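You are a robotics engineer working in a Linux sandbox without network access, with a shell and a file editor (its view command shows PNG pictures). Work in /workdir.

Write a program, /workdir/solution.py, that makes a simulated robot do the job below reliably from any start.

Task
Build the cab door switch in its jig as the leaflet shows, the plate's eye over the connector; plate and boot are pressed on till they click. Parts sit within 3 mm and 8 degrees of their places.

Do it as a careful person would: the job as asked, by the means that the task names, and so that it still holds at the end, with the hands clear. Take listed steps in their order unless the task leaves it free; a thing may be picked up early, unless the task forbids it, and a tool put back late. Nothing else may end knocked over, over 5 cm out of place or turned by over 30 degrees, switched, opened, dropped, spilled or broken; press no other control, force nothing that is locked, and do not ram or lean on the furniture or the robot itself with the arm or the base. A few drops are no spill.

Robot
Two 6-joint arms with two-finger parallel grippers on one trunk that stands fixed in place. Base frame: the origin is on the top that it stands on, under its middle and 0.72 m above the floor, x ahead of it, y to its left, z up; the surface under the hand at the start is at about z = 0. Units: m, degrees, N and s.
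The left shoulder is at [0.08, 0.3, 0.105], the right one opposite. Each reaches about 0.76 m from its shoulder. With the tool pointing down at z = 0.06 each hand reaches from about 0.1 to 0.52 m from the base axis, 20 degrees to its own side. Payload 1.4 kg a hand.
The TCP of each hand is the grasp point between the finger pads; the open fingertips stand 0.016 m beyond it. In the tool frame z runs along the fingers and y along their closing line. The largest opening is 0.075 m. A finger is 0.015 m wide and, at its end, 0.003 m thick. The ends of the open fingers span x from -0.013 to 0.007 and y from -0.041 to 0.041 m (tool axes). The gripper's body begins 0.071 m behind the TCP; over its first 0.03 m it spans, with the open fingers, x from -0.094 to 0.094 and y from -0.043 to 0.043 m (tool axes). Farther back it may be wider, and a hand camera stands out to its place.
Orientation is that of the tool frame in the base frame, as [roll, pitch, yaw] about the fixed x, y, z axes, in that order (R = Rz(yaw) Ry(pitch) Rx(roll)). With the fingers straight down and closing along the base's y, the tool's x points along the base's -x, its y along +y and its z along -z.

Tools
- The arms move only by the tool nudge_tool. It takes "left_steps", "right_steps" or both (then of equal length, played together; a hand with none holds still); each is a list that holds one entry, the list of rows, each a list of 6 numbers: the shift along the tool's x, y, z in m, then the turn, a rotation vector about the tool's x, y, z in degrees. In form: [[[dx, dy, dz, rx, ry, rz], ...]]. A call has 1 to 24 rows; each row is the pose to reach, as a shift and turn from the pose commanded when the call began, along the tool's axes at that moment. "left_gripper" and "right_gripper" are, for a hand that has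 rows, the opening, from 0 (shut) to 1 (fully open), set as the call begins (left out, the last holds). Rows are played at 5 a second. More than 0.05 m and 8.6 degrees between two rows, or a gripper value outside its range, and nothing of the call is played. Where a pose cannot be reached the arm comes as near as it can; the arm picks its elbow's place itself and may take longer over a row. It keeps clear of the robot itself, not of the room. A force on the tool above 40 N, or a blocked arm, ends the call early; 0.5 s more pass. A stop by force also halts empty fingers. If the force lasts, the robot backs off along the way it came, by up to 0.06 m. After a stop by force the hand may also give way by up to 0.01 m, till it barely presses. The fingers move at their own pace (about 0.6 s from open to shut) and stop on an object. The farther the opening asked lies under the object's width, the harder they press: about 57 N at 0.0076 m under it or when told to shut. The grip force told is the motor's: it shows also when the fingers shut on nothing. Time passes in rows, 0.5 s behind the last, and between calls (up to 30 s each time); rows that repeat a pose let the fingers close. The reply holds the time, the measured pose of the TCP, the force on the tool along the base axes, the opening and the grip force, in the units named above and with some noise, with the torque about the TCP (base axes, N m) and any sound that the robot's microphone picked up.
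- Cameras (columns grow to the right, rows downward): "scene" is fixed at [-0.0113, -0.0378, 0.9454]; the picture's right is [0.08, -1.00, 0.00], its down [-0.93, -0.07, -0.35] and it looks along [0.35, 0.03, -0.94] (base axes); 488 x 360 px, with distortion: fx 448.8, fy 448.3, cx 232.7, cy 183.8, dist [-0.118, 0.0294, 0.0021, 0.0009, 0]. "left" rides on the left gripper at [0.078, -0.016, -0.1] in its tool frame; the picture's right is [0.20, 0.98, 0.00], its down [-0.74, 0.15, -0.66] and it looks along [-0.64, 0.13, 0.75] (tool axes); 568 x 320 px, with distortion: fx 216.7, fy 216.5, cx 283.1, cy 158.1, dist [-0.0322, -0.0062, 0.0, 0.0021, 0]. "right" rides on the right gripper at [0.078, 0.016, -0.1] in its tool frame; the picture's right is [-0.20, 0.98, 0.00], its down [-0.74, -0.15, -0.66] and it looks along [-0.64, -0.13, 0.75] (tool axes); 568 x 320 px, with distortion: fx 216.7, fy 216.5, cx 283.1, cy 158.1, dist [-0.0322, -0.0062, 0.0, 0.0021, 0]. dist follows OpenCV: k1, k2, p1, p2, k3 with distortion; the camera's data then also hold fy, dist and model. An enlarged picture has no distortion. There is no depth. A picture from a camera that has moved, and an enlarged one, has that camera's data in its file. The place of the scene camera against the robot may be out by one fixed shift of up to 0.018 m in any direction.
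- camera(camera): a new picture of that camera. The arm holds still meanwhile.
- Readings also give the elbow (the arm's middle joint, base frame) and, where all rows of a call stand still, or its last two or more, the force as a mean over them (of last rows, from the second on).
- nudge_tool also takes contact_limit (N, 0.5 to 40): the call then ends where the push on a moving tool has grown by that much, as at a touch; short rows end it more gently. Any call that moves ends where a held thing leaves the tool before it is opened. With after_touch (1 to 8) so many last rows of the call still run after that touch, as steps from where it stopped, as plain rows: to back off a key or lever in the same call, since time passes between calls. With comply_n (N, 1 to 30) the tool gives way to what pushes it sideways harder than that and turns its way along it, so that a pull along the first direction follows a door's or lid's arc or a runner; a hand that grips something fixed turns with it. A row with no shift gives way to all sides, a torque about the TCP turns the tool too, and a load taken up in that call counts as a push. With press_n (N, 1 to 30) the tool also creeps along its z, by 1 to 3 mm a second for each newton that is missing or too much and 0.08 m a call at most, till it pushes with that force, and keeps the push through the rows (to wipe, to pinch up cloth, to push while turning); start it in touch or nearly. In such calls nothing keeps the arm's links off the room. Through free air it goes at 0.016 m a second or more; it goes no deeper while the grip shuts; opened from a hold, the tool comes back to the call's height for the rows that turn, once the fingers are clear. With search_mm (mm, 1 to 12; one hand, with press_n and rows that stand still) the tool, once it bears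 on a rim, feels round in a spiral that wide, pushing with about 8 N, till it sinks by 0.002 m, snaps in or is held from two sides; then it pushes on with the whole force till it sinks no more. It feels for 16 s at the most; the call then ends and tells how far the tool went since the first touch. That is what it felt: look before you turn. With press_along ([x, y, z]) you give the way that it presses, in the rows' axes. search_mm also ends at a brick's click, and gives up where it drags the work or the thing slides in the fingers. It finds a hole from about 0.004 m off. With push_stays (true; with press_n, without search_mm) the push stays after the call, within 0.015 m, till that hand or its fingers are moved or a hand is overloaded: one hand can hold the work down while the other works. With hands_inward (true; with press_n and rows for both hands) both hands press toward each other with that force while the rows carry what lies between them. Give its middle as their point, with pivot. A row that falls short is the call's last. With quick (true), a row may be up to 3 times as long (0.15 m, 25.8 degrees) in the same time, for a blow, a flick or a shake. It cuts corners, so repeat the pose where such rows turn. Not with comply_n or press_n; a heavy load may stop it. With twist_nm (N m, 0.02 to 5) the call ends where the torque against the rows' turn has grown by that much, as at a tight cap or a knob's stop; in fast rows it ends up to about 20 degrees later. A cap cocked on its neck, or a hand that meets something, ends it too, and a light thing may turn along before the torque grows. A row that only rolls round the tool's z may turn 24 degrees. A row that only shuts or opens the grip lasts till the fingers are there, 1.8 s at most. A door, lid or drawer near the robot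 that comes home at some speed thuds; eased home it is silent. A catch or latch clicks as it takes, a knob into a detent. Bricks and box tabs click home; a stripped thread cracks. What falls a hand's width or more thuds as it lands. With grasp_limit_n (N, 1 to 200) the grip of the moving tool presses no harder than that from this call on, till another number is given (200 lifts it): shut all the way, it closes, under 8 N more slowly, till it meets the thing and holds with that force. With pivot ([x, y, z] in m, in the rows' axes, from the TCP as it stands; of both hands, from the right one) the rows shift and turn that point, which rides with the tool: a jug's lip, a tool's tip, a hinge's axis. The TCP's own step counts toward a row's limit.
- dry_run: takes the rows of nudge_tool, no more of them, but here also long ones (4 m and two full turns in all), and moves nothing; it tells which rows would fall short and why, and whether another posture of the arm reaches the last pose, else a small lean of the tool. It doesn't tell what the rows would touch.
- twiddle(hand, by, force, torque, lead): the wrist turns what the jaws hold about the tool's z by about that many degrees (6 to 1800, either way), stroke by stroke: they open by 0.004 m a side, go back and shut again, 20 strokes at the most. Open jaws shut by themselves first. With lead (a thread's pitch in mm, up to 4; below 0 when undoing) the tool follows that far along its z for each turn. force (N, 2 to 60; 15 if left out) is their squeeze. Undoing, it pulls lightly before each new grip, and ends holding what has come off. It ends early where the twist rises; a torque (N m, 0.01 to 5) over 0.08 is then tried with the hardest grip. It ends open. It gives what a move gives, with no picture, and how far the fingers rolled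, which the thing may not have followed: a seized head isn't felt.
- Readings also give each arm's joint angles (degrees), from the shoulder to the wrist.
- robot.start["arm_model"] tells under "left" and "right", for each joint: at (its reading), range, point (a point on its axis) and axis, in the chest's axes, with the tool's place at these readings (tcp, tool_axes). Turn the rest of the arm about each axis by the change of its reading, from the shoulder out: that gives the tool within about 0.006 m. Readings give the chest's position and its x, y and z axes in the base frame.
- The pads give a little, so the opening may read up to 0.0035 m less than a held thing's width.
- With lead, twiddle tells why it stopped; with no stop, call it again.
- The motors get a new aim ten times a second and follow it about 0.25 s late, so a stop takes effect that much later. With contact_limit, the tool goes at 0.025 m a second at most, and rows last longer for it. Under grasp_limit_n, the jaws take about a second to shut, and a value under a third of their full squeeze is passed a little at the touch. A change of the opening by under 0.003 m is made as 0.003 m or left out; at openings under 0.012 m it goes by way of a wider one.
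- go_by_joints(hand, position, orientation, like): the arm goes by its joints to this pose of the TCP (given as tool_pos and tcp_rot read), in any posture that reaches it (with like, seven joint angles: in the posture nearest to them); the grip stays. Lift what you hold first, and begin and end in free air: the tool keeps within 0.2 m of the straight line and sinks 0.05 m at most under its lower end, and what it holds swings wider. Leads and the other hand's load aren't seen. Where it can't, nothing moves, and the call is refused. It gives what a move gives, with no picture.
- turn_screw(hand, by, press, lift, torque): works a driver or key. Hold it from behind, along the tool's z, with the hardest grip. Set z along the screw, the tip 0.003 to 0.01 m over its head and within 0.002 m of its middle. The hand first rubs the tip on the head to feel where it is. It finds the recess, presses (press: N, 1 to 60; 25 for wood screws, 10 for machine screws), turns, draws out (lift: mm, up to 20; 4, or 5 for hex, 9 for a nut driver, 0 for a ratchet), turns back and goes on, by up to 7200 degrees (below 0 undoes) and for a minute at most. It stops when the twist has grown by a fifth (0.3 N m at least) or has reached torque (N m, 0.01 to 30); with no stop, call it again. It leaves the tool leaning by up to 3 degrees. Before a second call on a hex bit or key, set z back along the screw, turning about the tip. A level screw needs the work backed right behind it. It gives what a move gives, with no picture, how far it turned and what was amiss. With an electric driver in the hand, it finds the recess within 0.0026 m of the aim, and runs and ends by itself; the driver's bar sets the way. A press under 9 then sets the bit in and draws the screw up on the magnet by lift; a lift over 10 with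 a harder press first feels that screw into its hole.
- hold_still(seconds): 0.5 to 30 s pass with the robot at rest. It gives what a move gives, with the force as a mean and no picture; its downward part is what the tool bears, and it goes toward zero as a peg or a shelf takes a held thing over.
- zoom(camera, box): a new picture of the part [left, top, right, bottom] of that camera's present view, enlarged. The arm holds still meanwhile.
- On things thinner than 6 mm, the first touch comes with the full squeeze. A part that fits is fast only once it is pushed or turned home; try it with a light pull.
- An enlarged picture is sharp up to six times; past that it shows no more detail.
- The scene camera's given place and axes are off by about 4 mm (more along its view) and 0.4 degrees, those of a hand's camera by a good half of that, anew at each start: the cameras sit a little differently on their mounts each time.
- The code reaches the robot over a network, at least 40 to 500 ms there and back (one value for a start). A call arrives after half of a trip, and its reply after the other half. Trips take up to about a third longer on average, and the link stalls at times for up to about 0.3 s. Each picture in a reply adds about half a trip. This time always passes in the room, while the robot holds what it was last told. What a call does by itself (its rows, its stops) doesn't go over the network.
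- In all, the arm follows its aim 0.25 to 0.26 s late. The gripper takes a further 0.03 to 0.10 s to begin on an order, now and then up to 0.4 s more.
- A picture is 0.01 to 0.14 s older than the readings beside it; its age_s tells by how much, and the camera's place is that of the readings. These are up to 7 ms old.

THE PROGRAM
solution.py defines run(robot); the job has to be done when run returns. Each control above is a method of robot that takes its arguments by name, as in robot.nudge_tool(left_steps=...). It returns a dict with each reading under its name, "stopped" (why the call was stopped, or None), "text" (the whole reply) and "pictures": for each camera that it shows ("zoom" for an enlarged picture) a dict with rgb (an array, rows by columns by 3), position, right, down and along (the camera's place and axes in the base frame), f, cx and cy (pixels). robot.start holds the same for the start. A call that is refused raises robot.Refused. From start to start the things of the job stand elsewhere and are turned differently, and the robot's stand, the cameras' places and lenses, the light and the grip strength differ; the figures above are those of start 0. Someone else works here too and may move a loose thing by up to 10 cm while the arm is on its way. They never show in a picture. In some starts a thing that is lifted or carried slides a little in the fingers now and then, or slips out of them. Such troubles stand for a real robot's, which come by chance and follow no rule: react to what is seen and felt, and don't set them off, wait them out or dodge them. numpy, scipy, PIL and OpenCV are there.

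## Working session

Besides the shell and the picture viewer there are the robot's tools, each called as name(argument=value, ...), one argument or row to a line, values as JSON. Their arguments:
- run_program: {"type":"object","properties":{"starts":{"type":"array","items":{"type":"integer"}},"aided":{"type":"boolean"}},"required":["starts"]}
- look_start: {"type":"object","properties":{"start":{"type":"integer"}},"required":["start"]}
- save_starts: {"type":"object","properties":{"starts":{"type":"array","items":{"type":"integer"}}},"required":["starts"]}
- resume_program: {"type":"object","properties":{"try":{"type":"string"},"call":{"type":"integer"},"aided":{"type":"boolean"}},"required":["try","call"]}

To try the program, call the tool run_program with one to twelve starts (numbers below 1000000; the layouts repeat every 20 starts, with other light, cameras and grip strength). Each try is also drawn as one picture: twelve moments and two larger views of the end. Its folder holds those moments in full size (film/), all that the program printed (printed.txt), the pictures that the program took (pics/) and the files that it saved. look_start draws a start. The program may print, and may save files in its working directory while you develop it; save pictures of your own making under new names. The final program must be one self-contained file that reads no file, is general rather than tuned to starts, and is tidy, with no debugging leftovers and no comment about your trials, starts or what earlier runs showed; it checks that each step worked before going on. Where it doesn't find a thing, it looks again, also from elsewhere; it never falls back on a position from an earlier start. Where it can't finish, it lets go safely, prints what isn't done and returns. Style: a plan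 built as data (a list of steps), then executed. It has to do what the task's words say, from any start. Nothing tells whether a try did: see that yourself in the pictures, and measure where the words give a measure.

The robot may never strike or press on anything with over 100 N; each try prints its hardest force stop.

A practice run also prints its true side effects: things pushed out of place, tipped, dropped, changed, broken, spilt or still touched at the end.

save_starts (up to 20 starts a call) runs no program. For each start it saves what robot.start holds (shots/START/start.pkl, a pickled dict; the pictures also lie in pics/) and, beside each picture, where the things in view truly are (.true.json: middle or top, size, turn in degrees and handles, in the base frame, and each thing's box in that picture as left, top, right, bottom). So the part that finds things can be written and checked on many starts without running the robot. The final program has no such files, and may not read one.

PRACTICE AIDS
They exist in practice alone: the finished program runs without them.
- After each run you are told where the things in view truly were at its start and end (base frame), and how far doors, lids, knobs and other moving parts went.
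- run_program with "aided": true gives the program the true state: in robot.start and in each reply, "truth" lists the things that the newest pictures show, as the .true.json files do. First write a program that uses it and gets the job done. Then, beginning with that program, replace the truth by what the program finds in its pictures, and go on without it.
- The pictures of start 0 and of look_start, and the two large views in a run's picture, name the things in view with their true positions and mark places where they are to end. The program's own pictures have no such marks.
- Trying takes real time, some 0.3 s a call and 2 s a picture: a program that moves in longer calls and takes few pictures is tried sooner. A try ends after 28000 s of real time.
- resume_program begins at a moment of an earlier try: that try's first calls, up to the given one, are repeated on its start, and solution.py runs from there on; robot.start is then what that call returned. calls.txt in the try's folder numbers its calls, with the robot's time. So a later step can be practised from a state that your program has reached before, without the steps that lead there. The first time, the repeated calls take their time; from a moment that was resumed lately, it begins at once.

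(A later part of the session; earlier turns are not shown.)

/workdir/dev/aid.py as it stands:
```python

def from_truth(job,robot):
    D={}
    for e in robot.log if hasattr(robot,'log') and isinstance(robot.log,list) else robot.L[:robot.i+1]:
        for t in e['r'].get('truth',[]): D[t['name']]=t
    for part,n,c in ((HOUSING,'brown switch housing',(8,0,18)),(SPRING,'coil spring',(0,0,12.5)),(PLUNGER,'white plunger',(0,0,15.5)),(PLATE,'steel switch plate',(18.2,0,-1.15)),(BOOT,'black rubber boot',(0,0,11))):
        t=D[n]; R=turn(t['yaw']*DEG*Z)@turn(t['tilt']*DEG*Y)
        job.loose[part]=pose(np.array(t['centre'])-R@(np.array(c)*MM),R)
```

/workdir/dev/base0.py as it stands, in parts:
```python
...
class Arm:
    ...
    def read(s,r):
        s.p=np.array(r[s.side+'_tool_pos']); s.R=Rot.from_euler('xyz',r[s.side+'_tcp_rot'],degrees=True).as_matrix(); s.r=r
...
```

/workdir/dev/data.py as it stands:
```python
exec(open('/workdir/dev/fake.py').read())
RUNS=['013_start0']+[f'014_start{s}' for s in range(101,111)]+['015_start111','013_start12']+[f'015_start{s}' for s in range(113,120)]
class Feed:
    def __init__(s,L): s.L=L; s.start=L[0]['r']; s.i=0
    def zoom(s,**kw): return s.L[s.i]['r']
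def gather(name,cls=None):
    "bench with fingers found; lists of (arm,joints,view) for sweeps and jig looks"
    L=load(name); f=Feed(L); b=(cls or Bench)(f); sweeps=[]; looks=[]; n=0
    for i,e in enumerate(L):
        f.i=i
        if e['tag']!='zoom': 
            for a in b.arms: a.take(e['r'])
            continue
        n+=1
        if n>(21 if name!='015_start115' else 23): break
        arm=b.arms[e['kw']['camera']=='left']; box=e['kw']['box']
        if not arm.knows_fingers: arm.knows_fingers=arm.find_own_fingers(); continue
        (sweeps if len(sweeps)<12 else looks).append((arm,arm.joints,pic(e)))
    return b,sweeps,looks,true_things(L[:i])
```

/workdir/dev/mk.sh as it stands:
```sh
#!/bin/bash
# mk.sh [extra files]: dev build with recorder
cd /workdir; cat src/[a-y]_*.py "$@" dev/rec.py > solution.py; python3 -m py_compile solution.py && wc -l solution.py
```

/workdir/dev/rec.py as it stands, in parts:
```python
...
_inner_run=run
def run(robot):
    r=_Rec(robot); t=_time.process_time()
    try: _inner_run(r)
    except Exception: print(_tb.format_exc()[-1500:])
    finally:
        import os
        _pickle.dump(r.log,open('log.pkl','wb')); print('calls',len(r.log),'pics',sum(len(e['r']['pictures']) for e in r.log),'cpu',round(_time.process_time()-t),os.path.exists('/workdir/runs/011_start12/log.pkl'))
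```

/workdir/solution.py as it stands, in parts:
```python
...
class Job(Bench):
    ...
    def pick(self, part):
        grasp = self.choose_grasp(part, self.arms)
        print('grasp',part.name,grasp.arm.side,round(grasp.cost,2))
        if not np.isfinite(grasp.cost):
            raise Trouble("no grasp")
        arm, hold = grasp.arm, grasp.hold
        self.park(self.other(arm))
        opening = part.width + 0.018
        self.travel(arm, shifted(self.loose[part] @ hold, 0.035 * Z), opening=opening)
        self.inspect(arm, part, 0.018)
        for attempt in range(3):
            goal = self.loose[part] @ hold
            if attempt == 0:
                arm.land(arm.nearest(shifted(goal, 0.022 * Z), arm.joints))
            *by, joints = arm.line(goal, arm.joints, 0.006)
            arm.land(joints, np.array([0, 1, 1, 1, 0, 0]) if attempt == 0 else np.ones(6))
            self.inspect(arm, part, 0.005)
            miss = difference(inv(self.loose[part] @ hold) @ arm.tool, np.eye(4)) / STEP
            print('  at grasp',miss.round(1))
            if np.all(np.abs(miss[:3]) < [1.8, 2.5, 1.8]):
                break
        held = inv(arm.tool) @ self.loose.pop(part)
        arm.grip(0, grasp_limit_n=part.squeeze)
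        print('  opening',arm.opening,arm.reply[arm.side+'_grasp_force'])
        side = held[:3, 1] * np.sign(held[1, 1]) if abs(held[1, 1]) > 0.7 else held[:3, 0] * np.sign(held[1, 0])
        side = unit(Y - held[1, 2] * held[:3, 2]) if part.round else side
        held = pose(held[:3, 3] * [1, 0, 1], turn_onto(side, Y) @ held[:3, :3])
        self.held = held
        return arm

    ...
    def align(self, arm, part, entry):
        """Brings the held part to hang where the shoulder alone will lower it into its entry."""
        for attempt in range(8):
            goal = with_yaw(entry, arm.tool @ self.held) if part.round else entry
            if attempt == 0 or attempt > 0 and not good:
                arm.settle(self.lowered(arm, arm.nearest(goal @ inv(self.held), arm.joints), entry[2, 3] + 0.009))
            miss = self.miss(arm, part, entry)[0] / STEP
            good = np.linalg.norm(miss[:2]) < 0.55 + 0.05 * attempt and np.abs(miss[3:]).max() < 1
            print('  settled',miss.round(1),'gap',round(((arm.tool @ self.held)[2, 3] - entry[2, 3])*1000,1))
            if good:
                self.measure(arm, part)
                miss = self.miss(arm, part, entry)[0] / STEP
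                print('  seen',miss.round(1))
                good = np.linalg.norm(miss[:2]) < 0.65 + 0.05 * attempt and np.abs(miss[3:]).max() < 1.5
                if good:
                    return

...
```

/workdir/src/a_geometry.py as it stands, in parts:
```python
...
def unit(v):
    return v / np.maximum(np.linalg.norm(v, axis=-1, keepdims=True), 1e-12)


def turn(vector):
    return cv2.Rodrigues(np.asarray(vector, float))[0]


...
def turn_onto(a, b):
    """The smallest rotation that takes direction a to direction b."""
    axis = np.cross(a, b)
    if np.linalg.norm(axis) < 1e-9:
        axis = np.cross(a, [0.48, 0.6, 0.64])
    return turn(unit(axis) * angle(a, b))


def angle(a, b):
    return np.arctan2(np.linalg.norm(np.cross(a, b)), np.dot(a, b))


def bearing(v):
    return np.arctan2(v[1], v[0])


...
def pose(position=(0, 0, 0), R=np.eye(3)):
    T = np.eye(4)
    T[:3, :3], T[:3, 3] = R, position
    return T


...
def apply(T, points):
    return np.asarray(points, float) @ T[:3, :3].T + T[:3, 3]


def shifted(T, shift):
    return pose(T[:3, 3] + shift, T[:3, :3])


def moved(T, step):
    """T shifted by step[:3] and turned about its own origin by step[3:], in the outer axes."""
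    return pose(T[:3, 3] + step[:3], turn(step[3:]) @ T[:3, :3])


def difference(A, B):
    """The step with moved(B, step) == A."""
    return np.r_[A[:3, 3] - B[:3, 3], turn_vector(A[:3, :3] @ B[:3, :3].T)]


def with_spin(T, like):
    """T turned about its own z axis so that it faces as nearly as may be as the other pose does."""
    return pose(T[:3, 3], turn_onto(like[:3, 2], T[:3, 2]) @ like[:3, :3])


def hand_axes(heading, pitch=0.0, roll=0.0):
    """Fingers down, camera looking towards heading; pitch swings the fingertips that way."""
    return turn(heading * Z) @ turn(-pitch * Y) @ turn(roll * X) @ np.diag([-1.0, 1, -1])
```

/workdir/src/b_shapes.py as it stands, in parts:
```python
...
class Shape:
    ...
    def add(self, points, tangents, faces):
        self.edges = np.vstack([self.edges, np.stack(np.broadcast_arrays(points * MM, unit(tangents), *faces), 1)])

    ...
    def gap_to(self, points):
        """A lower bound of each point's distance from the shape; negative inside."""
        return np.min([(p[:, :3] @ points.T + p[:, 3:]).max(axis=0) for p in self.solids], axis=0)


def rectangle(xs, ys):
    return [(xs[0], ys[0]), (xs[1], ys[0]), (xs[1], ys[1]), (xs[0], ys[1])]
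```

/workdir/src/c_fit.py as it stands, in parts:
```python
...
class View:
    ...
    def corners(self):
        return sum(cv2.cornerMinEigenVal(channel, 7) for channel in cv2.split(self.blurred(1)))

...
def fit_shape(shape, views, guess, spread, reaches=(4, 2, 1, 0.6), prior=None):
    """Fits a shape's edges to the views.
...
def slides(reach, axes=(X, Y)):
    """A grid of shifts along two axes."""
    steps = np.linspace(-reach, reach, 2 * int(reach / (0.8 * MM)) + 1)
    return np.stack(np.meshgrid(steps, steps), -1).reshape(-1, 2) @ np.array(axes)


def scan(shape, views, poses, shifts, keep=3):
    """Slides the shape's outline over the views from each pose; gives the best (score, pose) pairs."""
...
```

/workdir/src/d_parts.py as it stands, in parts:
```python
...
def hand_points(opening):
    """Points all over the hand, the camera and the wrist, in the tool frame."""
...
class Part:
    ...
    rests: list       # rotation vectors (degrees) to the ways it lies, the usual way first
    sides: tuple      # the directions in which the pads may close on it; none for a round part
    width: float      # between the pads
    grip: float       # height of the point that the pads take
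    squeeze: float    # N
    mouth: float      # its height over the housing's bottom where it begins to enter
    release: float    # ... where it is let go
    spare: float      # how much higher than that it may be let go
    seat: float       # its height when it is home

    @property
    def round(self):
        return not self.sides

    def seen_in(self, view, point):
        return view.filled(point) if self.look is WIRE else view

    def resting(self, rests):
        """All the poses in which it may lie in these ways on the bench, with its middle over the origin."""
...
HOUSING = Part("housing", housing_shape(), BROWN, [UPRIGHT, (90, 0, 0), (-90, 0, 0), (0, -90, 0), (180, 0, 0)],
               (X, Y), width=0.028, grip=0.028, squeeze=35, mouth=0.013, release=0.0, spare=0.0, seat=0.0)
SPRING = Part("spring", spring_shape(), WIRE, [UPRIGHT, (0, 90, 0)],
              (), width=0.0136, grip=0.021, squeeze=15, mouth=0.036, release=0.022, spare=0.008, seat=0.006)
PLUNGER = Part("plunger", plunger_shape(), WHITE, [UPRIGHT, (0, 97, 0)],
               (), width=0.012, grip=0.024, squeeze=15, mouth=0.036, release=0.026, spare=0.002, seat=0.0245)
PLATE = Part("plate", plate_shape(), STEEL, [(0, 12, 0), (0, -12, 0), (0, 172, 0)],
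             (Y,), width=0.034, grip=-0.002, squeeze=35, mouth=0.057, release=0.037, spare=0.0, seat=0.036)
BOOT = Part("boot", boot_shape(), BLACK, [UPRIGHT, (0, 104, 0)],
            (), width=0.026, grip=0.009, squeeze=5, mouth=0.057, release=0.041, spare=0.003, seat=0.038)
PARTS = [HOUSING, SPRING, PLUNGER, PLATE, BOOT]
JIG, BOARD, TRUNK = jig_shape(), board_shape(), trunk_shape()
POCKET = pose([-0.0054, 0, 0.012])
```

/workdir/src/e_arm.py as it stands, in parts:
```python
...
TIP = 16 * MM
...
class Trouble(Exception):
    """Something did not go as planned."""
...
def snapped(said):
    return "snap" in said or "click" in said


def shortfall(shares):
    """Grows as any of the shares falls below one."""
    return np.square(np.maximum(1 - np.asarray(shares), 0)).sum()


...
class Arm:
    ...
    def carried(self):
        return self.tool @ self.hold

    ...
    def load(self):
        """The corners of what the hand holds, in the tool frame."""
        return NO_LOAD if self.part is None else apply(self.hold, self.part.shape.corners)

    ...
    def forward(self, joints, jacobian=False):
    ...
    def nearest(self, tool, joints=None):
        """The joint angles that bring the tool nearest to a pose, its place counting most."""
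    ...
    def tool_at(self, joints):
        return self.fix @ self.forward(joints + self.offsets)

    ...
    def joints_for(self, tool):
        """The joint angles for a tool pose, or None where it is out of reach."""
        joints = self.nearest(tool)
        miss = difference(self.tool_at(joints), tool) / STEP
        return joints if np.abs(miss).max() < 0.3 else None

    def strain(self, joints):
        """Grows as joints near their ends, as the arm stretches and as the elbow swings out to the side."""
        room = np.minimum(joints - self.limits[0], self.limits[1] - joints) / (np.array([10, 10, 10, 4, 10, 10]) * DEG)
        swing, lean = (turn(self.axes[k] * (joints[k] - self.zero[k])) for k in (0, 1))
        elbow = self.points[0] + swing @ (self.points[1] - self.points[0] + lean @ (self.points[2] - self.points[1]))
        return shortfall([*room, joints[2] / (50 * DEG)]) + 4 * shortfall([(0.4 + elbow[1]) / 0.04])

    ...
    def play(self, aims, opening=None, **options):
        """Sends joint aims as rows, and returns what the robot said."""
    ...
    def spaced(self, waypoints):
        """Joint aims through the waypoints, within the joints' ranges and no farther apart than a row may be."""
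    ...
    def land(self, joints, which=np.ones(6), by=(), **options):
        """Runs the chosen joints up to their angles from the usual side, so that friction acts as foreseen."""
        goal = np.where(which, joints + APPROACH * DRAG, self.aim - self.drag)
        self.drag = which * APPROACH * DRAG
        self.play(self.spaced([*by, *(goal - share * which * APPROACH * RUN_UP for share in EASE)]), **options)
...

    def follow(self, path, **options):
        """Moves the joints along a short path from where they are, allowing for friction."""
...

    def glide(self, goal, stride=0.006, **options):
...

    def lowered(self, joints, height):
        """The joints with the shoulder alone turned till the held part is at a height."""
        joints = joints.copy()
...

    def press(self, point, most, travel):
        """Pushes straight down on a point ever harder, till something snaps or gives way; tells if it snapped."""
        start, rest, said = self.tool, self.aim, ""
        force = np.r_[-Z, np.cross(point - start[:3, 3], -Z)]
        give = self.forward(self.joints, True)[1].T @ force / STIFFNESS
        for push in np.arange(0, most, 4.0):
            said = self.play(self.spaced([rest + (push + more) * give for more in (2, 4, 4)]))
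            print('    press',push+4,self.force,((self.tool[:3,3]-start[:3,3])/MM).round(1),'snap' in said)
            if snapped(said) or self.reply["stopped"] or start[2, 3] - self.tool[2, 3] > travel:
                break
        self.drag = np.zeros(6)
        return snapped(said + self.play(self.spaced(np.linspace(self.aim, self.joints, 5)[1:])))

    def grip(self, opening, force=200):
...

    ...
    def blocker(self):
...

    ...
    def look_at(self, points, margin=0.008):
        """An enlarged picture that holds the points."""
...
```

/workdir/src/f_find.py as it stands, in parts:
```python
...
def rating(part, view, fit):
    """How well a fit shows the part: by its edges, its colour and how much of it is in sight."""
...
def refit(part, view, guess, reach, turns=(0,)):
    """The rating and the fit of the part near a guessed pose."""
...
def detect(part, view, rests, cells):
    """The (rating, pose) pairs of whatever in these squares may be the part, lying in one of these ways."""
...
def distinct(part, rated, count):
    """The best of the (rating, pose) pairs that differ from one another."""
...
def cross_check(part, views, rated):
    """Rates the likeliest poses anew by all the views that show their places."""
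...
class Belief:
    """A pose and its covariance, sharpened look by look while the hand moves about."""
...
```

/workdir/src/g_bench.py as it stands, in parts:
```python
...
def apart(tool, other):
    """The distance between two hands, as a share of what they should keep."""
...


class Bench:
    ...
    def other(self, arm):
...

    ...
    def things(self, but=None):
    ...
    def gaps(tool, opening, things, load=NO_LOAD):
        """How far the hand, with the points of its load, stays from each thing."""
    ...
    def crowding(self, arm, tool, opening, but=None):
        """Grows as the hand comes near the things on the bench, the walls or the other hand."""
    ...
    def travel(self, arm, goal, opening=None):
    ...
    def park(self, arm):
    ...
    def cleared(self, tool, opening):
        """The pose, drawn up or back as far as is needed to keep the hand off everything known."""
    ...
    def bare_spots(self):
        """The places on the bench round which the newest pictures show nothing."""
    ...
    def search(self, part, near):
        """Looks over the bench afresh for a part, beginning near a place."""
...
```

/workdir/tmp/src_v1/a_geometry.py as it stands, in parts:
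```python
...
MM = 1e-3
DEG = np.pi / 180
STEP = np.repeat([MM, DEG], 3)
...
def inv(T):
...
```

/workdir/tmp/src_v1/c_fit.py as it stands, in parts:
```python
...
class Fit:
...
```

```bash
cd /workdir && cat > src/h_job.py <<'EOF'


# ---------------------------------------------------------------- picking up and putting in

PITCHES = np.array([0, -12, 12, -22, 25, -30, 33, 40]) * DEG
REGRASP = 3.0
RIM = np.array([(x, y, 15) for x, y in rectangle((-36, 40), (-30, 30))]) * MM


@dataclass
class Grasp:
    cost: float
    arm: Arm
    place: np.ndarray     # the part on the bench
    tool: np.ndarray
    opening: float


def spins(part, count):
    return [pose(R=turn(2 * np.pi * k / count * Z)) for k in range(count if part.round else 1)]


def facing(part, T, like):
    return with_spin(T, like) if part.round else T


def grips(part, place):
    """The ways to take a part as it lies: the hand's pitch, the part's pose and the hand's."""
    support = apply(place, part.shape.corners)[:, 2].min()
    ends = [place, place @ pose(2 * part.shape.middle, turn(np.pi * X))] if part is SPRING else [place]
    for pitch, T in itertools.product(PITCHES, ends):
        axis = T[:3, 2]
        if not part.round:
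            sides = [T[:3, :3] @ side * way for side in part.sides for way in (1, -1)]
        elif abs(axis[2]) < 0.7:
            sides = [unit(np.cross(axis, Z)) * way for way in (1, -1)]
        else:
            axis = np.sign(axis[2]) * Z
            sides = [hand_axes(heading * DEG)[:, 1] for heading in range(0, 360, 15) if axis[2] > 0 or part is not SPRING]
        for side in sides:
            if abs(side[2]) < 0.5:
                T = pose(T[:3, 3], np.c_[np.cross(side, axis), side, axis]) if part.round else T
                down = unit(side * side[2] - Z)
                R = np.c_[np.cross(side, down), side, down] @ turn(-pitch * Y)
                tool = pose(apply(T, part.grip * Z) - 0.011 * R[:, 2], R)
                lowest = apply(tool, hand_points(round(part.width / MM)))[:16, 2].min()
                yield pitch, T, shifted(tool, max(support + 0.001 - lowest, 0) / down[2] * down)


class Job(Bench):
    """Builds the switch."""

    def __init__(self, robot):
        super().__init__(robot)
        self.clicked = set()
        self.failed_grasps = []
        self.trail = np.zeros(3)   # where the part now wanted was last known to be
        self.aside = 1

    def seat(self, part, height):
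        return shifted(self.jig @ (POCKET if part is HOUSING else self.built[HOUSING]), height * Z)

    def blockers(self, but=None):
        return [(shape, T, 0.5 * MM) for shape, T in self.things(but)] + [arm.blocker() for arm in self.arms]

    # Choosing how to take a part

    def effort(self, arm, tool, opening, but=None):
        joints = arm.joints_for(tool)
        if joints is None:
            return np.inf
        return arm.strain(joints) + 0.05 * joints[5] ** 2 + self.crowding(arm, tool, opening, but)

    def placing(self, arm, part, hold):
        """The cost of the best way to put in a part that is held so, and its pose as it begins to enter."""
        options = []
        for spin in spins(part, 12):
            entry = self.seat(part, part.mouth) @ spin
            tools = [shifted(entry, rise * Z) @ inv(hold) for rise in (0.015, part.release + part.spare - part.mouth)]
            options.append((sum(self.effort(arm, tool, part.width + 0.008, part) for tool in tools), entry))
        return min(options, key=lambda option: option[0])

    def choose(self, part, place, arms):
        """The best grasp; one that allows putting the part in is worth more than one that needs a second grasp."""
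        best, onward = Grasp(np.inf, arms[0], place, place @ pose(R=hand_axes(0)), 0.075), {}
        for (pitch, T, tool), arm in itertools.product(grips(part, place), arms):
            cost = (pitch / (35 * DEG)) ** 2 + 0.3 * abs(tool[1, 3] - arm.base[1])
            cost += sum(np.abs(difference(tool, other) / STEP).max() < 14 for other in self.failed_grasps)
            if cost > best.cost or self.gaps(tool, part.width + 0.003, [(part.shape, T)]).min() < 0:
                continue
            cost, opening = min((cost + extra + self.effort(arm, tool, part.width + room, part), part.width + room)
                                for room, extra in ((0.018, 0), (0.01, 0.4)))
            if cost < best.cost:
                hold = inv(tool) @ T
                key = (arm.side, *hold.round(3).ravel())
                if key not in onward:
                    onward[key] = min(self.placing(arm, part, hold)[0], REGRASP)
                best = min(best, Grasp(cost + onward[key], arm, T, tool, opening), key=lambda grasp: grasp.cost)
        return best

    # Picking up

    def close_look(self, arm, part, reach):
        view = arm.look_at(apply(self.loose[part], part.shape.corners), reach)
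        view.blockers = self.blockers(part)
        return view

    def examine(self, part, grasp):
        """Looks at a loose part from two places near by, and gives what they show of its pose."""
        arm, R = grasp.arm, hand_axes(bearing(grasp.tool[:3, 1]) - np.pi / 2)
        self.park(self.other(arm))
        self.aside, views, found = -self.aside, [], []
        for aside, height, reach, least in ((0.055, 0.095, 0.022, LIKELY - 0.08), (0, 0.075, 0, LIKELY)):
            self.trail = apply(self.loose[part], part.shape.middle) * [1, 1, 0]
            tools = [self.cleared(pose(self.trail + way * aside * R[:, 1] + height * Z, R), 0.075) for way in (self.aside, -self.aside)]
            self.travel(arm, min(tools, key=lambda tool: np.floor(self.effort(arm, tool, 0.075))), 0.075)
            views.append(self.close_look(arm, part, 0.022 + reach))
            cells = np.unique([self.trail + (x, y, 0) for x, y in rectangle((-reach, reach), (-reach, reach))], axis=0)
            found += detect(part, views[-1], part.rests, cells)
            rated = cross_check(part, views, found)
            print('  examine',part.name,[(round(v,2),(T[:3,3]/MM).round().tolist(),round(angle(T[:3,2],Z)/DEG),round(bearing(T[:3,0])/DEG)) for v,T in distinct(part,rated,2)])
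            value, self.loose[part] = max(rated + [(0, self.loose[part])], key=lambda item: item[0])
            if value < least:
                self.let_downs.append((part, self.loose.pop(part)))
                raise Trouble(f"the {part.name} is not where it was seen")
        raised = any(shape.gap_to(apply(inv(T), [self.trail + 0.005 * Z]))[0] < 0.01 for shape, T in self.boards + [(JIG, self.jig)])
        spread = np.array([15, 15, 12 if raised else 3, 8, 8, 10]) * STEP
        belief = Belief(self.loose[part], np.diag(spread ** 2), views[0].camera)
        for view in views:
            self.track(part, belief, view, 0.012)
        return belief

    def track(self, part, belief, view, reach):
        """Sharpens the belief by one more view; tells whether that showed the part."""
        value, fit = refit(part, view, belief.pose, reach, (-4, 0, 4))
        before = belief.pose
        if value > 0.3:
            fit.pose = facing(part, fit.pose, belief.pose)
            belief.add(fit, view)
            self.loose[part] = belief.pose
        print('    track',round(value,2),(difference(belief.pose,before)/STEP).round(1))
        return value > 0.3

    def pick(self, part):
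        if part not in self.loose:
            self.search(part, self.trail)
        grasp = self.choose(part, self.loose[part], self.arms)
        belief = self.examine(part, grasp)
        grasp, best = (self.choose(part, belief.pose, arms) for arms in ([grasp.arm], self.arms))
        if best.cost < grasp.cost - 1:
            belief = self.examine(part, best)
            grasp = self.choose(part, belief.pose, [best.arm])
        print('grasp',part.name,grasp.arm.side,round(grasp.cost,2),(grasp.tool[:3,3]/MM).round(),'tilt',round(angle(grasp.tool[:3,2],-Z)/DEG),'head',round(bearing(grasp.tool[:3,1])/DEG-90))
        if not np.isfinite(grasp.cost):
            raise Trouble(f"the {part.name} lies out of reach")
        belief.pose = grasp.place
        self.failed_grasps.append(grasp.tool)
        self.reach_for(part, grasp, belief)
        self.close_on(part, grasp.arm)
        self.failed_grasps.pop()
        return grasp.arm

    def reach_for(self, part, grasp, belief):
        """Brings the open fingers down round the part, looking at it on the way."""
        arm, point = grasp.arm, part.grip * Z
        above = apply(inv(grasp.tool) @ grasp.place, part.shape.corners)[:, 2].min() - TIP - 0.012
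        self.travel(arm, grasp.tool @ pose(above * Z), grasp.opening)
        for back in (above + 0.007, above / 2, 0, 0, 0, 0, 0):
            if not self.track(part, belief, self.close_look(arm, part, 0.01), 0.007) and back < above / 2:
                raise Trouble(f"the {part.name} is no longer under the hand")
            goal = shifted(grasp.tool, apply(belief.pose, point) - apply(grasp.place, point))
            miss = difference(inv(goal) @ arm.tool, np.eye(4)) / STEP
            print('  at grasp',miss.round(1),arm.force)
            if np.all(np.abs(miss) < [2.2, 2.0, 2.2, 4, 4, 4]):
                return
            arm.glide(goal @ pose(back * Z), contact_limit=14)
        if np.any(np.abs(miss) > [3.5, 3.5, 4, 6, 6, 6]):
            raise Trouble(f"the fingers do not get round the {part.name}")

    def close_on(self, part, arm):
        """Shuts the fingers, which bring the part square between them, and lifts it."""
        hold = inv(arm.tool) @ self.loose[part]
        sides = [unit(Y - hold[1, 2] * hold[:3, 2])] if part.round else [hold[:3, :3] @ side for side in part.sides]
        side = max(sides, key=lambda side: abs(side[1]))
        R = turn_onto(side * np.sign(side[1]), Y) @ hold[:3, :3]
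        hold = pose(apply(hold, part.grip * Z) * [1, 0, 1] - part.grip * R[:, 2], R)
        arm.grip(0, part.squeeze)
        print('  opening',round(arm.opening/MM,1),arm.reply[arm.side+'_grasp_force'])
        if not 0.6 * part.width < arm.opening < part.width + 0.003:
            raise Trouble(f"the fingers did not close squarely on the {part.name}")
        arm.part, arm.hold = part, hold
        del self.loose[part]
        arm.glide(shifted(arm.tool, 0.03 * Z))
        self.check_hold(arm)

    @staticmethod
    def check_hold(arm):
        if arm.opening < 0.5 * arm.part.width:
            raise Trouble(f"the {arm.part.name} has slipped out of the fingers")

    # Letting go

    def let_go(self, arm, room=0.012):
        """Opens the fingers a little and draws them off."""
        if arm.part is not None:
            arm.grip(arm.part.width + room)
            arm.part = None
        arm.glide(shifted(arm.tool, 0.045 * unit(Z - arm.tool[:3, 2])))

    def set_down(self, arm):
        """Lays the held part on a bare spot, in such a way that it is easy to take again and put in."""
        part, options = arm.part, []
        handy = (arm.carried[:3, 3] + self.jig[:3, 3]) / 2 * [1, 1, 0]
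        spots = sorted(self.bare_spots(), key=lambda spot: np.linalg.norm(spot - handy))[:9:2]
        for (k, spot), rest, spin in itertools.product(enumerate(spots), part.rests, spins(part, 2)):
            lying = part.resting([rest])[0] @ spin
            hold = facing(part, arm.hold, pose(R=np.diag([-1.0, 1, -1])))
            for yaw in np.arange(0, 360, 30) * DEG:
                place = pose(spot, turn(yaw * Z)) @ lying
                tool = place @ inv(hold)
                if tool[2, 2] < -0.7:
                    options.append((self.effort(arm, tool, part.width + 0.012) + 0.1 * k, place, tool))
        options = sorted((option for option in options if np.isfinite(option[0])), key=lambda option: option[0])
        if not options:
            raise Trouble(f"there is no room to lay the {part.name} down")
        best = (np.inf, *options[0][1:])
        for cost, place, tool in options[:40]:
            if cost < best[0] - 0.5:
                best = min(best, (cost + self.choose(part, place, self.arms).cost, place, tool), key=lambda option: option[0])
        cost, place, tool = best
        print('set down',part.name,round(cost,2),(place[:3,3]/MM).round(),round(bearing(place[:3,0])/DEG),round(angle(place[:3,2],Z)/DEG))
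        self.park(self.other(arm))
        self.travel(arm, shifted(tool, 0.02 * Z))
        self.check_hold(arm)
        arm.glide(shifted(tool, -0.003 * Z), 0.003)
        self.loose[part] = place
        self.let_go(arm)

    # Seeing at the jig

    def watch(self, arm, busy):
        """Brings the free hand's camera to look at the jig from the side, clear of the busy hand."""
        options = []
        for azimuth, distance in itertools.product(np.arange(60, 165, 10) * DEG, (0.28, 0.32, 0.36)):
            R = hand_axes(np.pi + arm.sign * azimuth, 40 * DEG)
            eye = self.jig[:3, 3] + 0.05 * Z + distance * np.array([np.cos(azimuth), arm.sign * np.sin(azimuth), 0.42])
            tool = pose(eye - R @ arm.mount[:3, 3], R)
            cost = self.effort(arm, tool, 0.075) + 60 * shortfall([apart(tool, busy)]) + 2 * distance
            options.append((cost + 0.5 * (azimuth - 105 * DEG) ** 2, tool))
        cost, tool = min(options, key=lambda option: option[0])
        print('  watch',round(cost,2),(tool[:3,3]/MM).round(),round(apart(tool,busy),2))
        if np.isfinite(cost) and np.abs(difference(tool, arm.tool) / STEP).max() > 20:
            self.travel(arm, tool, 0.075)

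    def jig_view(self, arm, part, place):
        """A picture of the jig and a part at it, if it shows the jig; the arm's pose is put right by that."""
        view = arm.look_at(np.vstack([apply(place, part.shape.corners), apply(self.jig, RIM)]), 0.01)
        view.blockers = self.blockers(part)[1:] + [(part.shape, place, 2 * MM)]
        spread, fit = np.array([3, 3, 3, 1, 1, 1]) * STEP, Fit(self.jig)
        for reach in (0.005, 0.02):
            for start in [self.jig] + [T for _, T in scan(JIG, [view], [self.jig], slides(reach))]:
                fit = max(fit, fit_shape(JIG, [view], start, spread, (3, 2, 1.2, 0.7, 0.5), self.jig), key=lambda f: f.score)
            if fit.score > 0.6:
                break
        print('    jig',arm.side,round(fit.score,2),fit.seen,(difference(fit.pose,self.jig)/STEP).round(1))
        if fit.score < 0.45 or fit.seen < 60:
            return []
        correction = self.jig @ inv(fit.pose)
        arm.fix, view.camera = correction @ arm.fix, correction @ view.camera
        return [view]

    def fit_at_jig(self, part, views, guess, starts, spread):
        """The best fit of the part from any of the starts, and its rating."""
        for view in views:
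            view.blockers = self.blockers(part)
        seen = [part.seen_in(view, guess[:3, 3]) for view in views]
        fits = [fit_shape(part.shape, seen, T, spread, (3, 2, 1.2, 0.7, 0.5)) for T in starts]
        fit = max(fits, key=lambda fit: fit.score - 0.004 * np.linalg.norm(difference(fit.pose, guess)[:3]) / MM)
        fit.pose = facing(part, fit.pose, guess)
        print('  fit',part.name,round(fit.score,2),fit.seen,[round(rating(part,view,fit),2) for view in views],(difference(fit.pose,guess)/STEP).round(1))
        return fit

    def measure(self, arm):
        """Finds with both cameras how the part sits in the fingers, in which it may have slid or turned."""
        self.check_hold(arm)
        part = arm.part
        views = self.jig_view(arm, part, arm.carried)
        views += self.jig_view(self.other(arm), part, arm.carried)
        for view in views:
            view.blockers = self.blockers()
        pads = arm.tool @ pose(0.011 * Z)
        poses = [pads @ pose(R=turn(a * DEG * Y)) @ inv(pads) @ arm.carried for a in range(-20, 21, 4)]
        seen = [part.seen_in(view, pads[:3, 3]) for view in views]
        starts = [arm.carried] + [T for _, T in scan(part.shape, seen, poses, slides(0.01, pads[:3, [0, 2]].T))]
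        axes = np.kron(np.eye(2), pads[:3, :3])
        spread = axes @ np.diag(1 / (np.array([2.5, 1.2, 2.5, 2, 4, 2]) * STEP) ** 2) @ axes.T
        fit = self.fit_at_jig(part, views, arm.carried, starts, spread)
        if fit.score < 0.35:
            raise Trouble(f"the {part.name} cannot be made out in the fingers")
        arm.hold = inv(arm.tool) @ fit.pose

    def locate(self, part, height):
        """Where a part that has been let go sits, as a step from the pose at this height over its seat."""
        guess = self.seat(part, height)
        views = [view for arm in self.arms for view in self.jig_view(arm, part, guess)]
        starts = [shifted(guess, rise * MM * Z) for rise in (0, -3, 3, -6, 6, 10)]
        fit = self.fit_at_jig(part, views, guess, starts, np.array([1.5, 1.5, 3, 3, 3, 3]) * STEP)
        return difference(fit.pose, guess) if fit.score > 0.4 else np.full(6, np.inf)

    # Putting in

    def align(self, arm, entry):
        """Brings the held part to hang where the shoulder alone will lower it into its entry."""
        measured = True
        for attempt in range(14):
            there = arm.tool_at(arm.lowered(arm.joints, entry[2, 3])) @ arm.hold
            goal = facing(arm.part, entry, there)
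            miss, gap = difference(goal, there) / STEP, arm.carried[2, 3] - entry[2, 3]
            print('  miss',miss.round(1),'gap',round(gap/MM,1),measured)
            if np.linalg.norm(miss[:2]) < 0.8 + 0.07 * attempt and np.abs(miss[3:]).max() < 2 and 0.003 < gap < 0.016:
                if measured:
                    return
                self.measure(arm)
                measured = True
            else:
                joints = arm.lowered(arm.nearest(goal @ inv(arm.hold), arm.joints), entry[2, 3] + 0.009)
                swing = np.linalg.norm(arm.forward(arm.joints, True)[1][:2], axis=0) + 0.02
                which = np.abs(joints - arm.joints) * swing > 0.35 * MM
                arm.land(joints, which | [False, True, False, False, False, False])
                self.check_hold(arm)
                measured = False
        raise Trouble(f"the {arm.part.name} could not be lined up")

    def lower(self, arm, entry, height):
        """Dips the part into its entry and lowers it; tells whether it got down to the height."""
        arm.follow(np.linspace(arm.joints, arm.lowered(arm.joints, entry[2, 3] - 0.006), 8)[1:])
        print('  dipped',(difference(arm.carried,facing(arm.part,entry,arm.carried))/STEP).round(1),arm.force)
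        goal = facing(arm.part, shifted(entry, (height - entry[2, 3]) * Z), arm.carried)
        for _ in range(2):
            if arm.carried[2, 3] < min(entry[2, 3] - 0.002, entry[2, 3]) and arm.carried[2, 3] > height + 0.0015:
                self.note(arm.part, arm.glide(goal @ inv(arm.hold), 0.0025))
                print('  lowered',(difference(arm.carried,goal)/STEP).round(1),arm.force)
        self.check_hold(arm)
        return arm.carried[2, 3] < height + 0.0035

    def note(self, part, said):
        if snapped(said):
            self.clicked.add(part)

    def put_in(self, arm):
        part = arm.part
        entry = self.placing(arm, part, arm.hold)[1]
        self.travel(arm, shifted(entry, 0.015 * Z) @ inv(arm.hold))
        self.check_hold(arm)
        self.watch(self.other(arm), arm.tool)
        for attempt in range(3):
            self.measure(arm)
            entry = facing(part, entry, arm.carried)
            for height in np.linspace(part.release, part.release + part.spare, 5):
                tool = shifted(entry, (height - part.mouth) * Z) @ inv(arm.hold)
                if self.gaps(tool, part.width, self.things()).min() > 0.002:
                    break
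            if self.effort(arm, tool, part.width) > 2 * REGRASP:
                raise Trouble(f"the {part.name} has moved too far in the fingers")
            self.align(arm, entry)
            if self.lower(arm, entry, entry[2, 3] + height - part.mouth):
                return
            arm.glide(shifted(entry, 0.012 * Z) @ inv(arm.hold))
        raise Trouble(f"the {part.name} does not go in")

    def install(self, part):
        """Takes a part, puts it in, lets go and looks whether it sits there."""
        arm = self.pick(part)
        if self.placing(arm, part, arm.hold)[0] > REGRASP + 1:
            self.set_down(arm)
            arm = self.pick(part)
        self.put_in(arm)
        if part.push:
            self.note(part, arm.press(arm.carried[:3, 3], part.push, 0.006))
        self.let_go(arm)
        off = self.locate(part, part.seat)
        print('sits',part.name,(off/STEP).round(1),part in self.clicked)
        self.built[part] = inv(self.jig) @ moved(self.seat(part, part.seat), off * [1, 1, 0, 0, 0, 1] if part is HOUSING else np.zeros(6))

    def press_home(self, part, opening, height):
        """Presses a part down with the fingertips, this far apart and at this height on it, till it clicks."""
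        if part in self.clicked:
            return
        point = apply(self.seat(part, part.seat), height * Z)
        headings = range(0, 360, 15) if part.round else bearing(self.jig[:3, 0]) / DEG + np.array([0, 180])
        tools = [pose(point + TIP * Z, hand_axes(heading * DEG)) for heading in headings]
        arm, tool = min(itertools.product(self.arms, tools), key=lambda pair: self.effort(*pair, opening, part)
                        + np.linalg.norm(difference(pair[0].tool, pair[1])[:3]))
        if apart(tool, self.other(arm).tool) < 1:
            self.watch(self.other(arm), tool)
        self.travel(arm, shifted(tool, (part.shape.corners[:, 2].max() - height + 0.012) * Z), opening)
        for _ in range(4):
            self.jig_view(arm, part, self.seat(part, part.seat))
            if np.linalg.norm(difference(tool, arm.tool)[:2]) < 0.0012:
                break
            arm.land(arm.nearest(pose([*tool[:2, 3], arm.tool[2, 3]], tool[:3, :3]), arm.joints))
        said = arm.glide(tool, 0.003)
        print('  touch',(difference(arm.tool,tool)/STEP).round(1),arm.force)
        self.note(part, said + arm.press(point, 34, 0.012))
        self.let_go(arm)
        off = self.locate(part, part.seat)
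        print('pressed',part.name,(off/STEP).round(1),part in self.clicked)
        if part not in self.clicked:
            raise Trouble(f"the {part.name} has not clicked")

    def stand_clear(self):
        for arm in self.arms:
            self.park(arm)

    def recover(self):
        """Gets both hands up and empty."""
        for arm in self.arms:
            if arm.part is not None and arm.opening < 0.5 * arm.part.width:
                self.trail, arm.part = arm.tool[:3, 3], None
            if arm.part is None and arm.opening < 0.04:
                arm.grip(arm.opening + 0.008)
            if arm.tool[2, 3] < 0.11:
                arm.glide(shifted(arm.tool, 0.04 * Z))
        for arm in self.arms:
            if arm.part is not None:
                self.set_down(arm)
EOF
cat > src/i_plan.py <<'EOF'


# ---------------------------------------------------------------- the plan

PLAN = [
    ("find the jig", Job.find_jig),
    ("measure the arms against the jig", Job.learn_arms),
    ("find the parts", Job.find_parts),
    ("put the housing into the pocket", Job.install, HOUSING),
    ("put the spring into the bore", Job.install, SPRING),
    ("put the plunger on the spring", Job.install, PLUNGER),
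    ("put the plate on, its eye over the connector", Job.install, PLATE),
    ("press the plate till it clicks", Job.press_home, PLATE, 0.023, 0.002),
    ("put the boot on", Job.install, BOOT),
    ("press the boot till it clicks", Job.press_home, BOOT, 0.0, 0.022),
    ("take the hands away", Job.stand_clear),
]
ATTEMPTS = 7


def attempt(robot, action, *arguments):
    """Runs an action and tells whether it worked."""
    try:
        action(*arguments)
        return True
    except (Trouble, robot.Refused) as trouble:
        print(f"  {trouble}")
        return False


def run(robot):
    job = Job(robot)
    for index, (label, action, *arguments) in enumerate(PLAN):
        print(label, job.arms[0].reply["clock"], job.arms[1].reply["clock"])
        for _ in range(ATTEMPTS):
            if attempt(robot, action, job, *arguments):
                break
            attempt(robot, job.recover) or attempt(robot, job.recover)
        else:
            attempt(robot, job.stand_clear)
            print("Not done: " + "; ".join(step[0] for step in PLAN[index:]) + ".")
            return
    print("The switch is built.")
EOF
python3 - <<'EOF'
def sub(f,a,b):
    s=open(f).read(); assert s.count(a)==1,(f,a,s.count(a)); open(f,'w').write(s.replace(a,b))
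f='/workdir/src/e_arm.py'
sub(f,'''till something snaps or gives way; tells if it snapped."""''','''till something snaps or gives way; returns what the robot said."""''')
sub(f,'''        return snapped(said + self.play(self.spaced(np.linspace(self.aim, self.joints, 5)[1:])))''','''        return said + self.play(self.spaced(np.linspace(self.aim, self.joints, 5)[1:]))''')
f='/workdir/src/d_parts.py'
sub(f,'''    seat: float       # its height when it is home
''','''    seat: float       # its height when it is home
    push: float = 0   # N with which it is pressed down before it is let go
''')
sub(f,'spare=0.0, seat=0.0)','spare=0.0, seat=0.0, push=4)')
sub(f,'spare=0.0, seat=0.036)','spare=0.0, seat=0.036, push=28)')
sub(f,'grip=-0.002, squeeze=35','grip=-0.002, squeeze=45')
sub('/workdir/src/i_plan.py','def run(robot):\n','def run(robot):\n    np.set_printoptions(suppress=True,linewidth=200)\n')
EOF
cat > tmp/c1.py <<'EOF'
exec(open('/workdir/dev/data.py').read()); exec(open('/workdir/dev/aid.py').read())
import time
def jobof(name):
    b,sw,looks,D=pickle.load(open(f'/workdir/tmp/cal_{name}.pkl','rb'))
    j=Job.__new__(Job); j.__dict__.update(b.__dict__); j.clicked=set(); j.failed_grasps=[]; j.trail=np.zeros(3); j.aside=1; j.let_downs=[]; j.built={}; j.loose={}
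    j.boards=[(BOARD,b.board)]
    for a in j.arms: a.part=None; a.hold=np.eye(4)
    off=j.jig[:3,3]-np.r_[[v for k,v in D.items() if 'jig' in k][0]['centre'][:2],0]
    for part,n,c in ((HOUSING,'brown switch housing',(8,0,18)),(SPRING,'coil spring',(0,0,12.5)),(PLUNGER,'white plunger',(0,0,15.5)),(PLATE,'steel switch plate',(18.2,0,-1.15)),(BOOT,'black rubber boot',(0,0,11))):
        t=D[n]; R=turn(t['yaw']*DEG*Z)@turn(t['tilt']*DEG*Y)
        j.loose[part]=pose(np.array(t['centre'])+off-R@(np.array(c)*MM),R)
    return j
if __name__=='__main__':
  for name in RUNS[int(sys.argv[1]):int(sys.argv[2])]:
    j=jobof(name); t=time.time(); print(name,'bare',len(j.bare_spots()),round(time.time()-t,1),end=' ')
    for part in PARTS:
        t=time.time(); g=j.choose(part,j.loose[part],j.arms); pl=j.placing(g.arm,part,inv(g.tool)@g.place)[0]
        print(f"| {part.name[:3]} {g.arm.side[0]} {g.cost:.1f} ({pl:.1f}) t{angle(g.tool[:3,2],-Z)/DEG:.0f} o{(g.opening-part.width)*1000:.0f} {time.time()-t:.0f}s",end=' ')
        del j.loose[part]; j.built[part]=inv(j.jig)@j.seat(part,part.seat)
    print(flush=True)
EOF
export OMP_NUM_THREADS=1 OPENBLAS_NUM_THREADS=1; (timeout 500 python3 tmp/c1.py 0 10 > tmp/o1.txt 2>&1 &) ; timeout 500 python3 tmp/c1.py 10 20 > tmp/o2.txt 2>&1; sleep 5; cat tmp/o1.txt tmp/o2.txt
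```

```text
Traceback (most recent call last):
  File "/workdir/tmp/c1.py", line 15, in <module>
    j=jobof(name); t=time.time(); print(name,'bare',len(j.bare_spots()),round(time.time()-t,1),end=' ')
  File "/workdir/tmp/c1.py", line 8, in jobof
    off=j.jig[:3,3]-np.r_[[v for k,v in D.items() if 'jig' in k][0]['centre'][:2],0]
                          ~~~~~~~~~~~~~~~~~~~~~~~~~~~~~~~~~~~~~~^^^
IndexError: list index out of range
Traceback (most recent call last):
  File "/workdir/tmp/c1.py", line 15, in <module>
    j=jobof(name); t=time.time(); print(name,'bare',len(j.bare_spots()),round(time.time()-t,1),end=' ')
  File "/workdir/tmp/c1.py", line 8, in jobof
    off=j.jig[:3,3]-np.r_[[v for k,v in D.items() if 'jig' in k][0]['centre'][:2],0]
                          ~~~~~~~~~~~~~~~~~~~~~~~~~~~~~~~~~~~~~~^^^
IndexError: list index out of range
```

```bash
cd /workdir && export OMP_NUM_THREADS=1 OPENBLAS_NUM_THREADS=1; python3 - <<'EOF'
exec(open('/workdir/dev/data.py').read())
b,sw,looks,D=pickle.load(open(f'/workdir/tmp/cal_013_start12.pkl','rb'))
for k,v in D.items(): print(k,{a:c for a,c in v.items() if a not in('name','box','boxes')})
print(b.jig[:3,3])
EOF
```

```text
brown switch housing {'centre': [0.197, -0.151, 0.018], 'size': [0.044, 0.028, 0.036], 'yaw': 81.0, 'tilt': 0, 'foot_top_z': [0.0, 0.036]}
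coil spring {'centre': [0.3, -0.094, 0.013], 'size': [0.014, 0.014, 0.025], 'yaw': -131.0, 'tilt': 0, 'foot_top_z': [0.0, 0.025]}
white plunger {'centre': [0.309, 0.071, 0.015], 'size': [0.016, 0.016, 0.031], 'yaw': 145.0, 'tilt': 0, 'foot_top_z': [0.0, 0.031]}
steel switch plate {'centre': [0.282, -0.009, 0.009], 'size': [0.069, 0.035, 0.016], 'yaw': 17.0, 'tilt': 18, 'foot_top_z': [-0.011, 0.028]}
black rubber boot {'centre': [0.208, -0.081, 0.011], 'size': [0.026, 0.026, 0.022], 'yaw': 165.0, 'tilt': 0, 'foot_top_z': [0.0, 0.022]}
grey switch cover {'centre': [0.301, 0.256, 0.008], 'size': [0.05, 0.022, 0.015], 'yaw': -16.0, 'tilt': 0, 'foot_top_z': [0.0, 0.015]}
red thumb screw {'centre': [0.318, 0.44, 0.024], 'size': [0.02, 0.02, 0.037], 'yaw': -90.0, 'tilt': 0, 'foot_top_z': [0.005, 0.042]}
leaflet {'centre': [0.487, 0.5, 0.133], 'size': [0.42, 0.193, 0.265], 'yaw': -90.0, 'tilt': 0, 'foot_top_z': [0.0, 0.265]}
screw holder {'centre': [0.318, 0.5, 0.008], 'size': [0.16, 0.032, 0.016], 'yaw': -90.0, 'tilt': 0, 'foot_top_z': [0.0, 0.016]}
small kit board {'centre': [0.238, 0.145, 0.011], 'size': [0.06, 0.11, 0.022], 'yaw': -90.0, 'tilt': 0, 'foot_top_z': [0.0, 0.022]}
boot tip {'centre': [0.288, 0.26, 0.018], 'handles': [[0.288, 0.26, 0.02]], 'moves': 'slides', 'axis': [0.0, 0.0, -1.0], 'now': 0.0, 'shut_open': [0.0, 0.004]}
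[ 0.21807912  0.01265231 -0.00002991]
```

```bash
cd /workdir && export OMP_NUM_THREADS=1 OPENBLAS_NUM_THREADS=1; sed -i "s/^    off=j.jig.*/    off=np.r_[(b.board[:2,3]-D['small kit board']['centre'][:2]),0]/" tmp/c1.py;  (timeout 500 python3 tmp/c1.py 0 10 > tmp/o1.txt 2>&1 &) ; timeout 500 python3 tmp/c1.py 10 20 > tmp/o2.txt 2>&1; sleep 15; cat tmp/o1.txt tmp/o2.txt
```

```text
013_start0 bare 64 0.5 | hou l 0.2 (0.1) t0 o18 0s | spr l 0.1 (0.0) t0 o18 0s | plu l 0.1 (0.0) t0 o18 0s | pla l 0.4 (0.1) t0 o18 0s | boo l 0.3 (0.0) t0 o18 1s 
014_start101 bare 99 0.5 | hou l 0.2 (0.0) t0 o18 0s | spr l 0.0 (0.0) t0 o18 0s | plu r 0.2 (0.0) t12 o18 1s | pla l 1.8 (0.1) t12 o18 0s | boo r 0.6 (0.0) t12 o10 2s 
014_start102 bare 45 0.3 | hou l 0.2 (0.0) t0 o18 0s | spr r 0.1 (0.0) t0 o18 0s | plu r 0.1 (0.0) t0 o18 0s | pla l 0.2 (0.0) t0 o18 0s | boo r 0.2 (0.0) t0 o18 1s 
014_start103 bare 68 0.5 | hou r 0.3 (0.0) t12 o18 0s | spr r 0.0 (0.0) t0 o18 0s | plu r 0.1 (0.0) t0 o18 0s | pla r 13.2 (0.1) t12 o10 0s | boo r 0.2 (0.0) t0 o18 1s 
014_start104 bare 62 0.5 | hou r 0.1 (0.1) t0 o18 0s | spr r 0.0 (0.0) t0 o18 0s | plu r 0.0 (0.0) t0 o18 0s | pla r 1.6 (0.0) t12 o18 0s | boo r 0.4 (0.0) t0 o18 1s 
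014_start105 bare 45 0.5 | hou r 0.1 (0.0) t0 o18 0s | spr r 0.1 (0.0) t0 o18 0s | plu r 0.0 (0.0) t0 o18 0s | pla l 3.4 (0.0) t12 o10 0s | boo r 0.2 (0.0) t0 o18 1s 
014_start106 bare 75 0.4 | hou l 0.2 (0.1) t0 o18 0s | spr l 4.9 (0.5) t33 o10 1s | plu l 0.1 (0.0) t0 o18 0s | pla l 3.0 (1.5) t22 o18 0s | boo l 0.5 (0.0) t0 o18 1s 
014_start107 bare 81 0.4 | hou r 0.6 (0.4) t12 o18 0s | spr l 0.1 (0.0) t0 o18 0s | plu r 0.1 (0.0) t0 o18 0s | pla l 1.9 (0.0) t12 o18 0s | boo l 2.2 (0.0) t30 o10 3s 
014_start108 bare 27 0.3 | hou r 0.3 (0.0) t12 o18 0s | spr r 0.0 (0.0) t0 o18 0s | plu l 0.1 (0.0) t0 o18 0s | pla r 1.7 (0.0) t12 o18 0s | boo r 0.2 (0.0) t0 o18 0s 
014_start109 bare 52 0.4 | hou r 0.3 (0.1) t0 o18 0s | spr l 0.3 (0.0) t12 o18 1s | plu l 0.1 (0.0) t0 o18 0s | pla l 0.3 (0.0) t0 o18 0s | boo l 0.2 (0.0) t0 o18 1s 
014_start110 bare 87 0.5 | hou l 0.1 (0.0) t0 o18 0s | spr l 0.0 (0.0) t0 o18 0s | plu l 0.1 (0.0) t0 o18 0s | pla l 0.4 (0.1) t0 o18 0s | boo l 0.4 (0.0) t0 o18 1s 
015_start111 bare 57 0.4 | hou r 0.1 (0.0) t0 o18 0s | spr r 0.1 (0.0) t0 o18 0s | plu l 0.0 (0.0) t0 o18 0s | pla l 7.7 (inf) t0 o10 0s | boo r 0.2 (0.0) t0 o18 1s 
013_start12 bare 31 0.3 | hou r 0.4 (0.4) t0 o18 0s | spr r 0.1 (0.0) t0 o18 0s | plu l 0.1 (0.0) t0 o18 0s | pla l 2.7 (0.0) t12 o10 0s | boo r 0.2 (0.0) t0 o18 1s 
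015_start113 bare 48 0.3 | hou l 0.3 (0.1) t0 o18 0s | spr l 0.1 (0.0) t0 o18 0s | plu r 0.1 (0.0) t0 o18 0s | pla l 2.0 (0.0) t12 o10 0s | boo l 0.3 (0.0) t0 o18 1s 
015_start114 bare 24 0.3 | hou r 0.2 (0.1) t0 o18 0s | spr l 0.6 (0.0) t12 o18 1s | plu l 0.1 (0.0) t0 o18 0s | pla l 3.1 (0.0) t33 o18 0s | boo r 0.2 (0.0) t0 o18 1s 
015_start115 bare 77 0.6 | hou l 0.1 (0.1) t0 o18 0s | spr l 0.1 (0.0) t0 o18 0s | plu l 0.1 (0.0) t0 o18 0s | pla r 3.3 (inf) t0 o18 0s | boo r 0.2 (0.0) t0 o18 1s 
015_start116 bare 78 0.5 | hou r 0.1 (0.1) t0 o18 0s | spr r 0.1 (0.0) t0 o18 0s | plu r 0.1 (0.0) t0 o18 0s | pla l 0.4 (0.0) t0 o18 0s | boo r 0.3 (0.0) t0 o18 1s 
015_start117 bare 100 0.5 | hou r 0.4 (0.0) t12 o18 0s | spr l 0.0 (0.0) t0 o18 0s | plu r 0.2 (0.0) t12 o18 1s | pla l 0.4 (0.1) t0 o18 0s | boo l 0.2 (0.0) t0 o18 1s 
015_start118 bare 68 0.4 | hou l 0.2 (0.1) t0 o18 0s | spr l 0.0 (0.0) t0 o18 0s | plu l 0.1 (0.0) t0 o18 0s | pla l 3.0 (0.1) t0 o10 0s | boo l 0.3 (0.0) t0 o18 1s 
015_start119 bare 99 0.6 | hou l 0.1 (0.0) t0 o18 0s | spr l 0.2 (0.0) t12 o18 1s | plu r 0.1 (0.1) t0 o18 0s | pla l 0.4 (0.0) t0 o18 0s | boo r 0.3 (0.1) t0 o18 1s 
```

```bash
cd /workdir && dev/mk.sh
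```

```text
1773 solution.py
```

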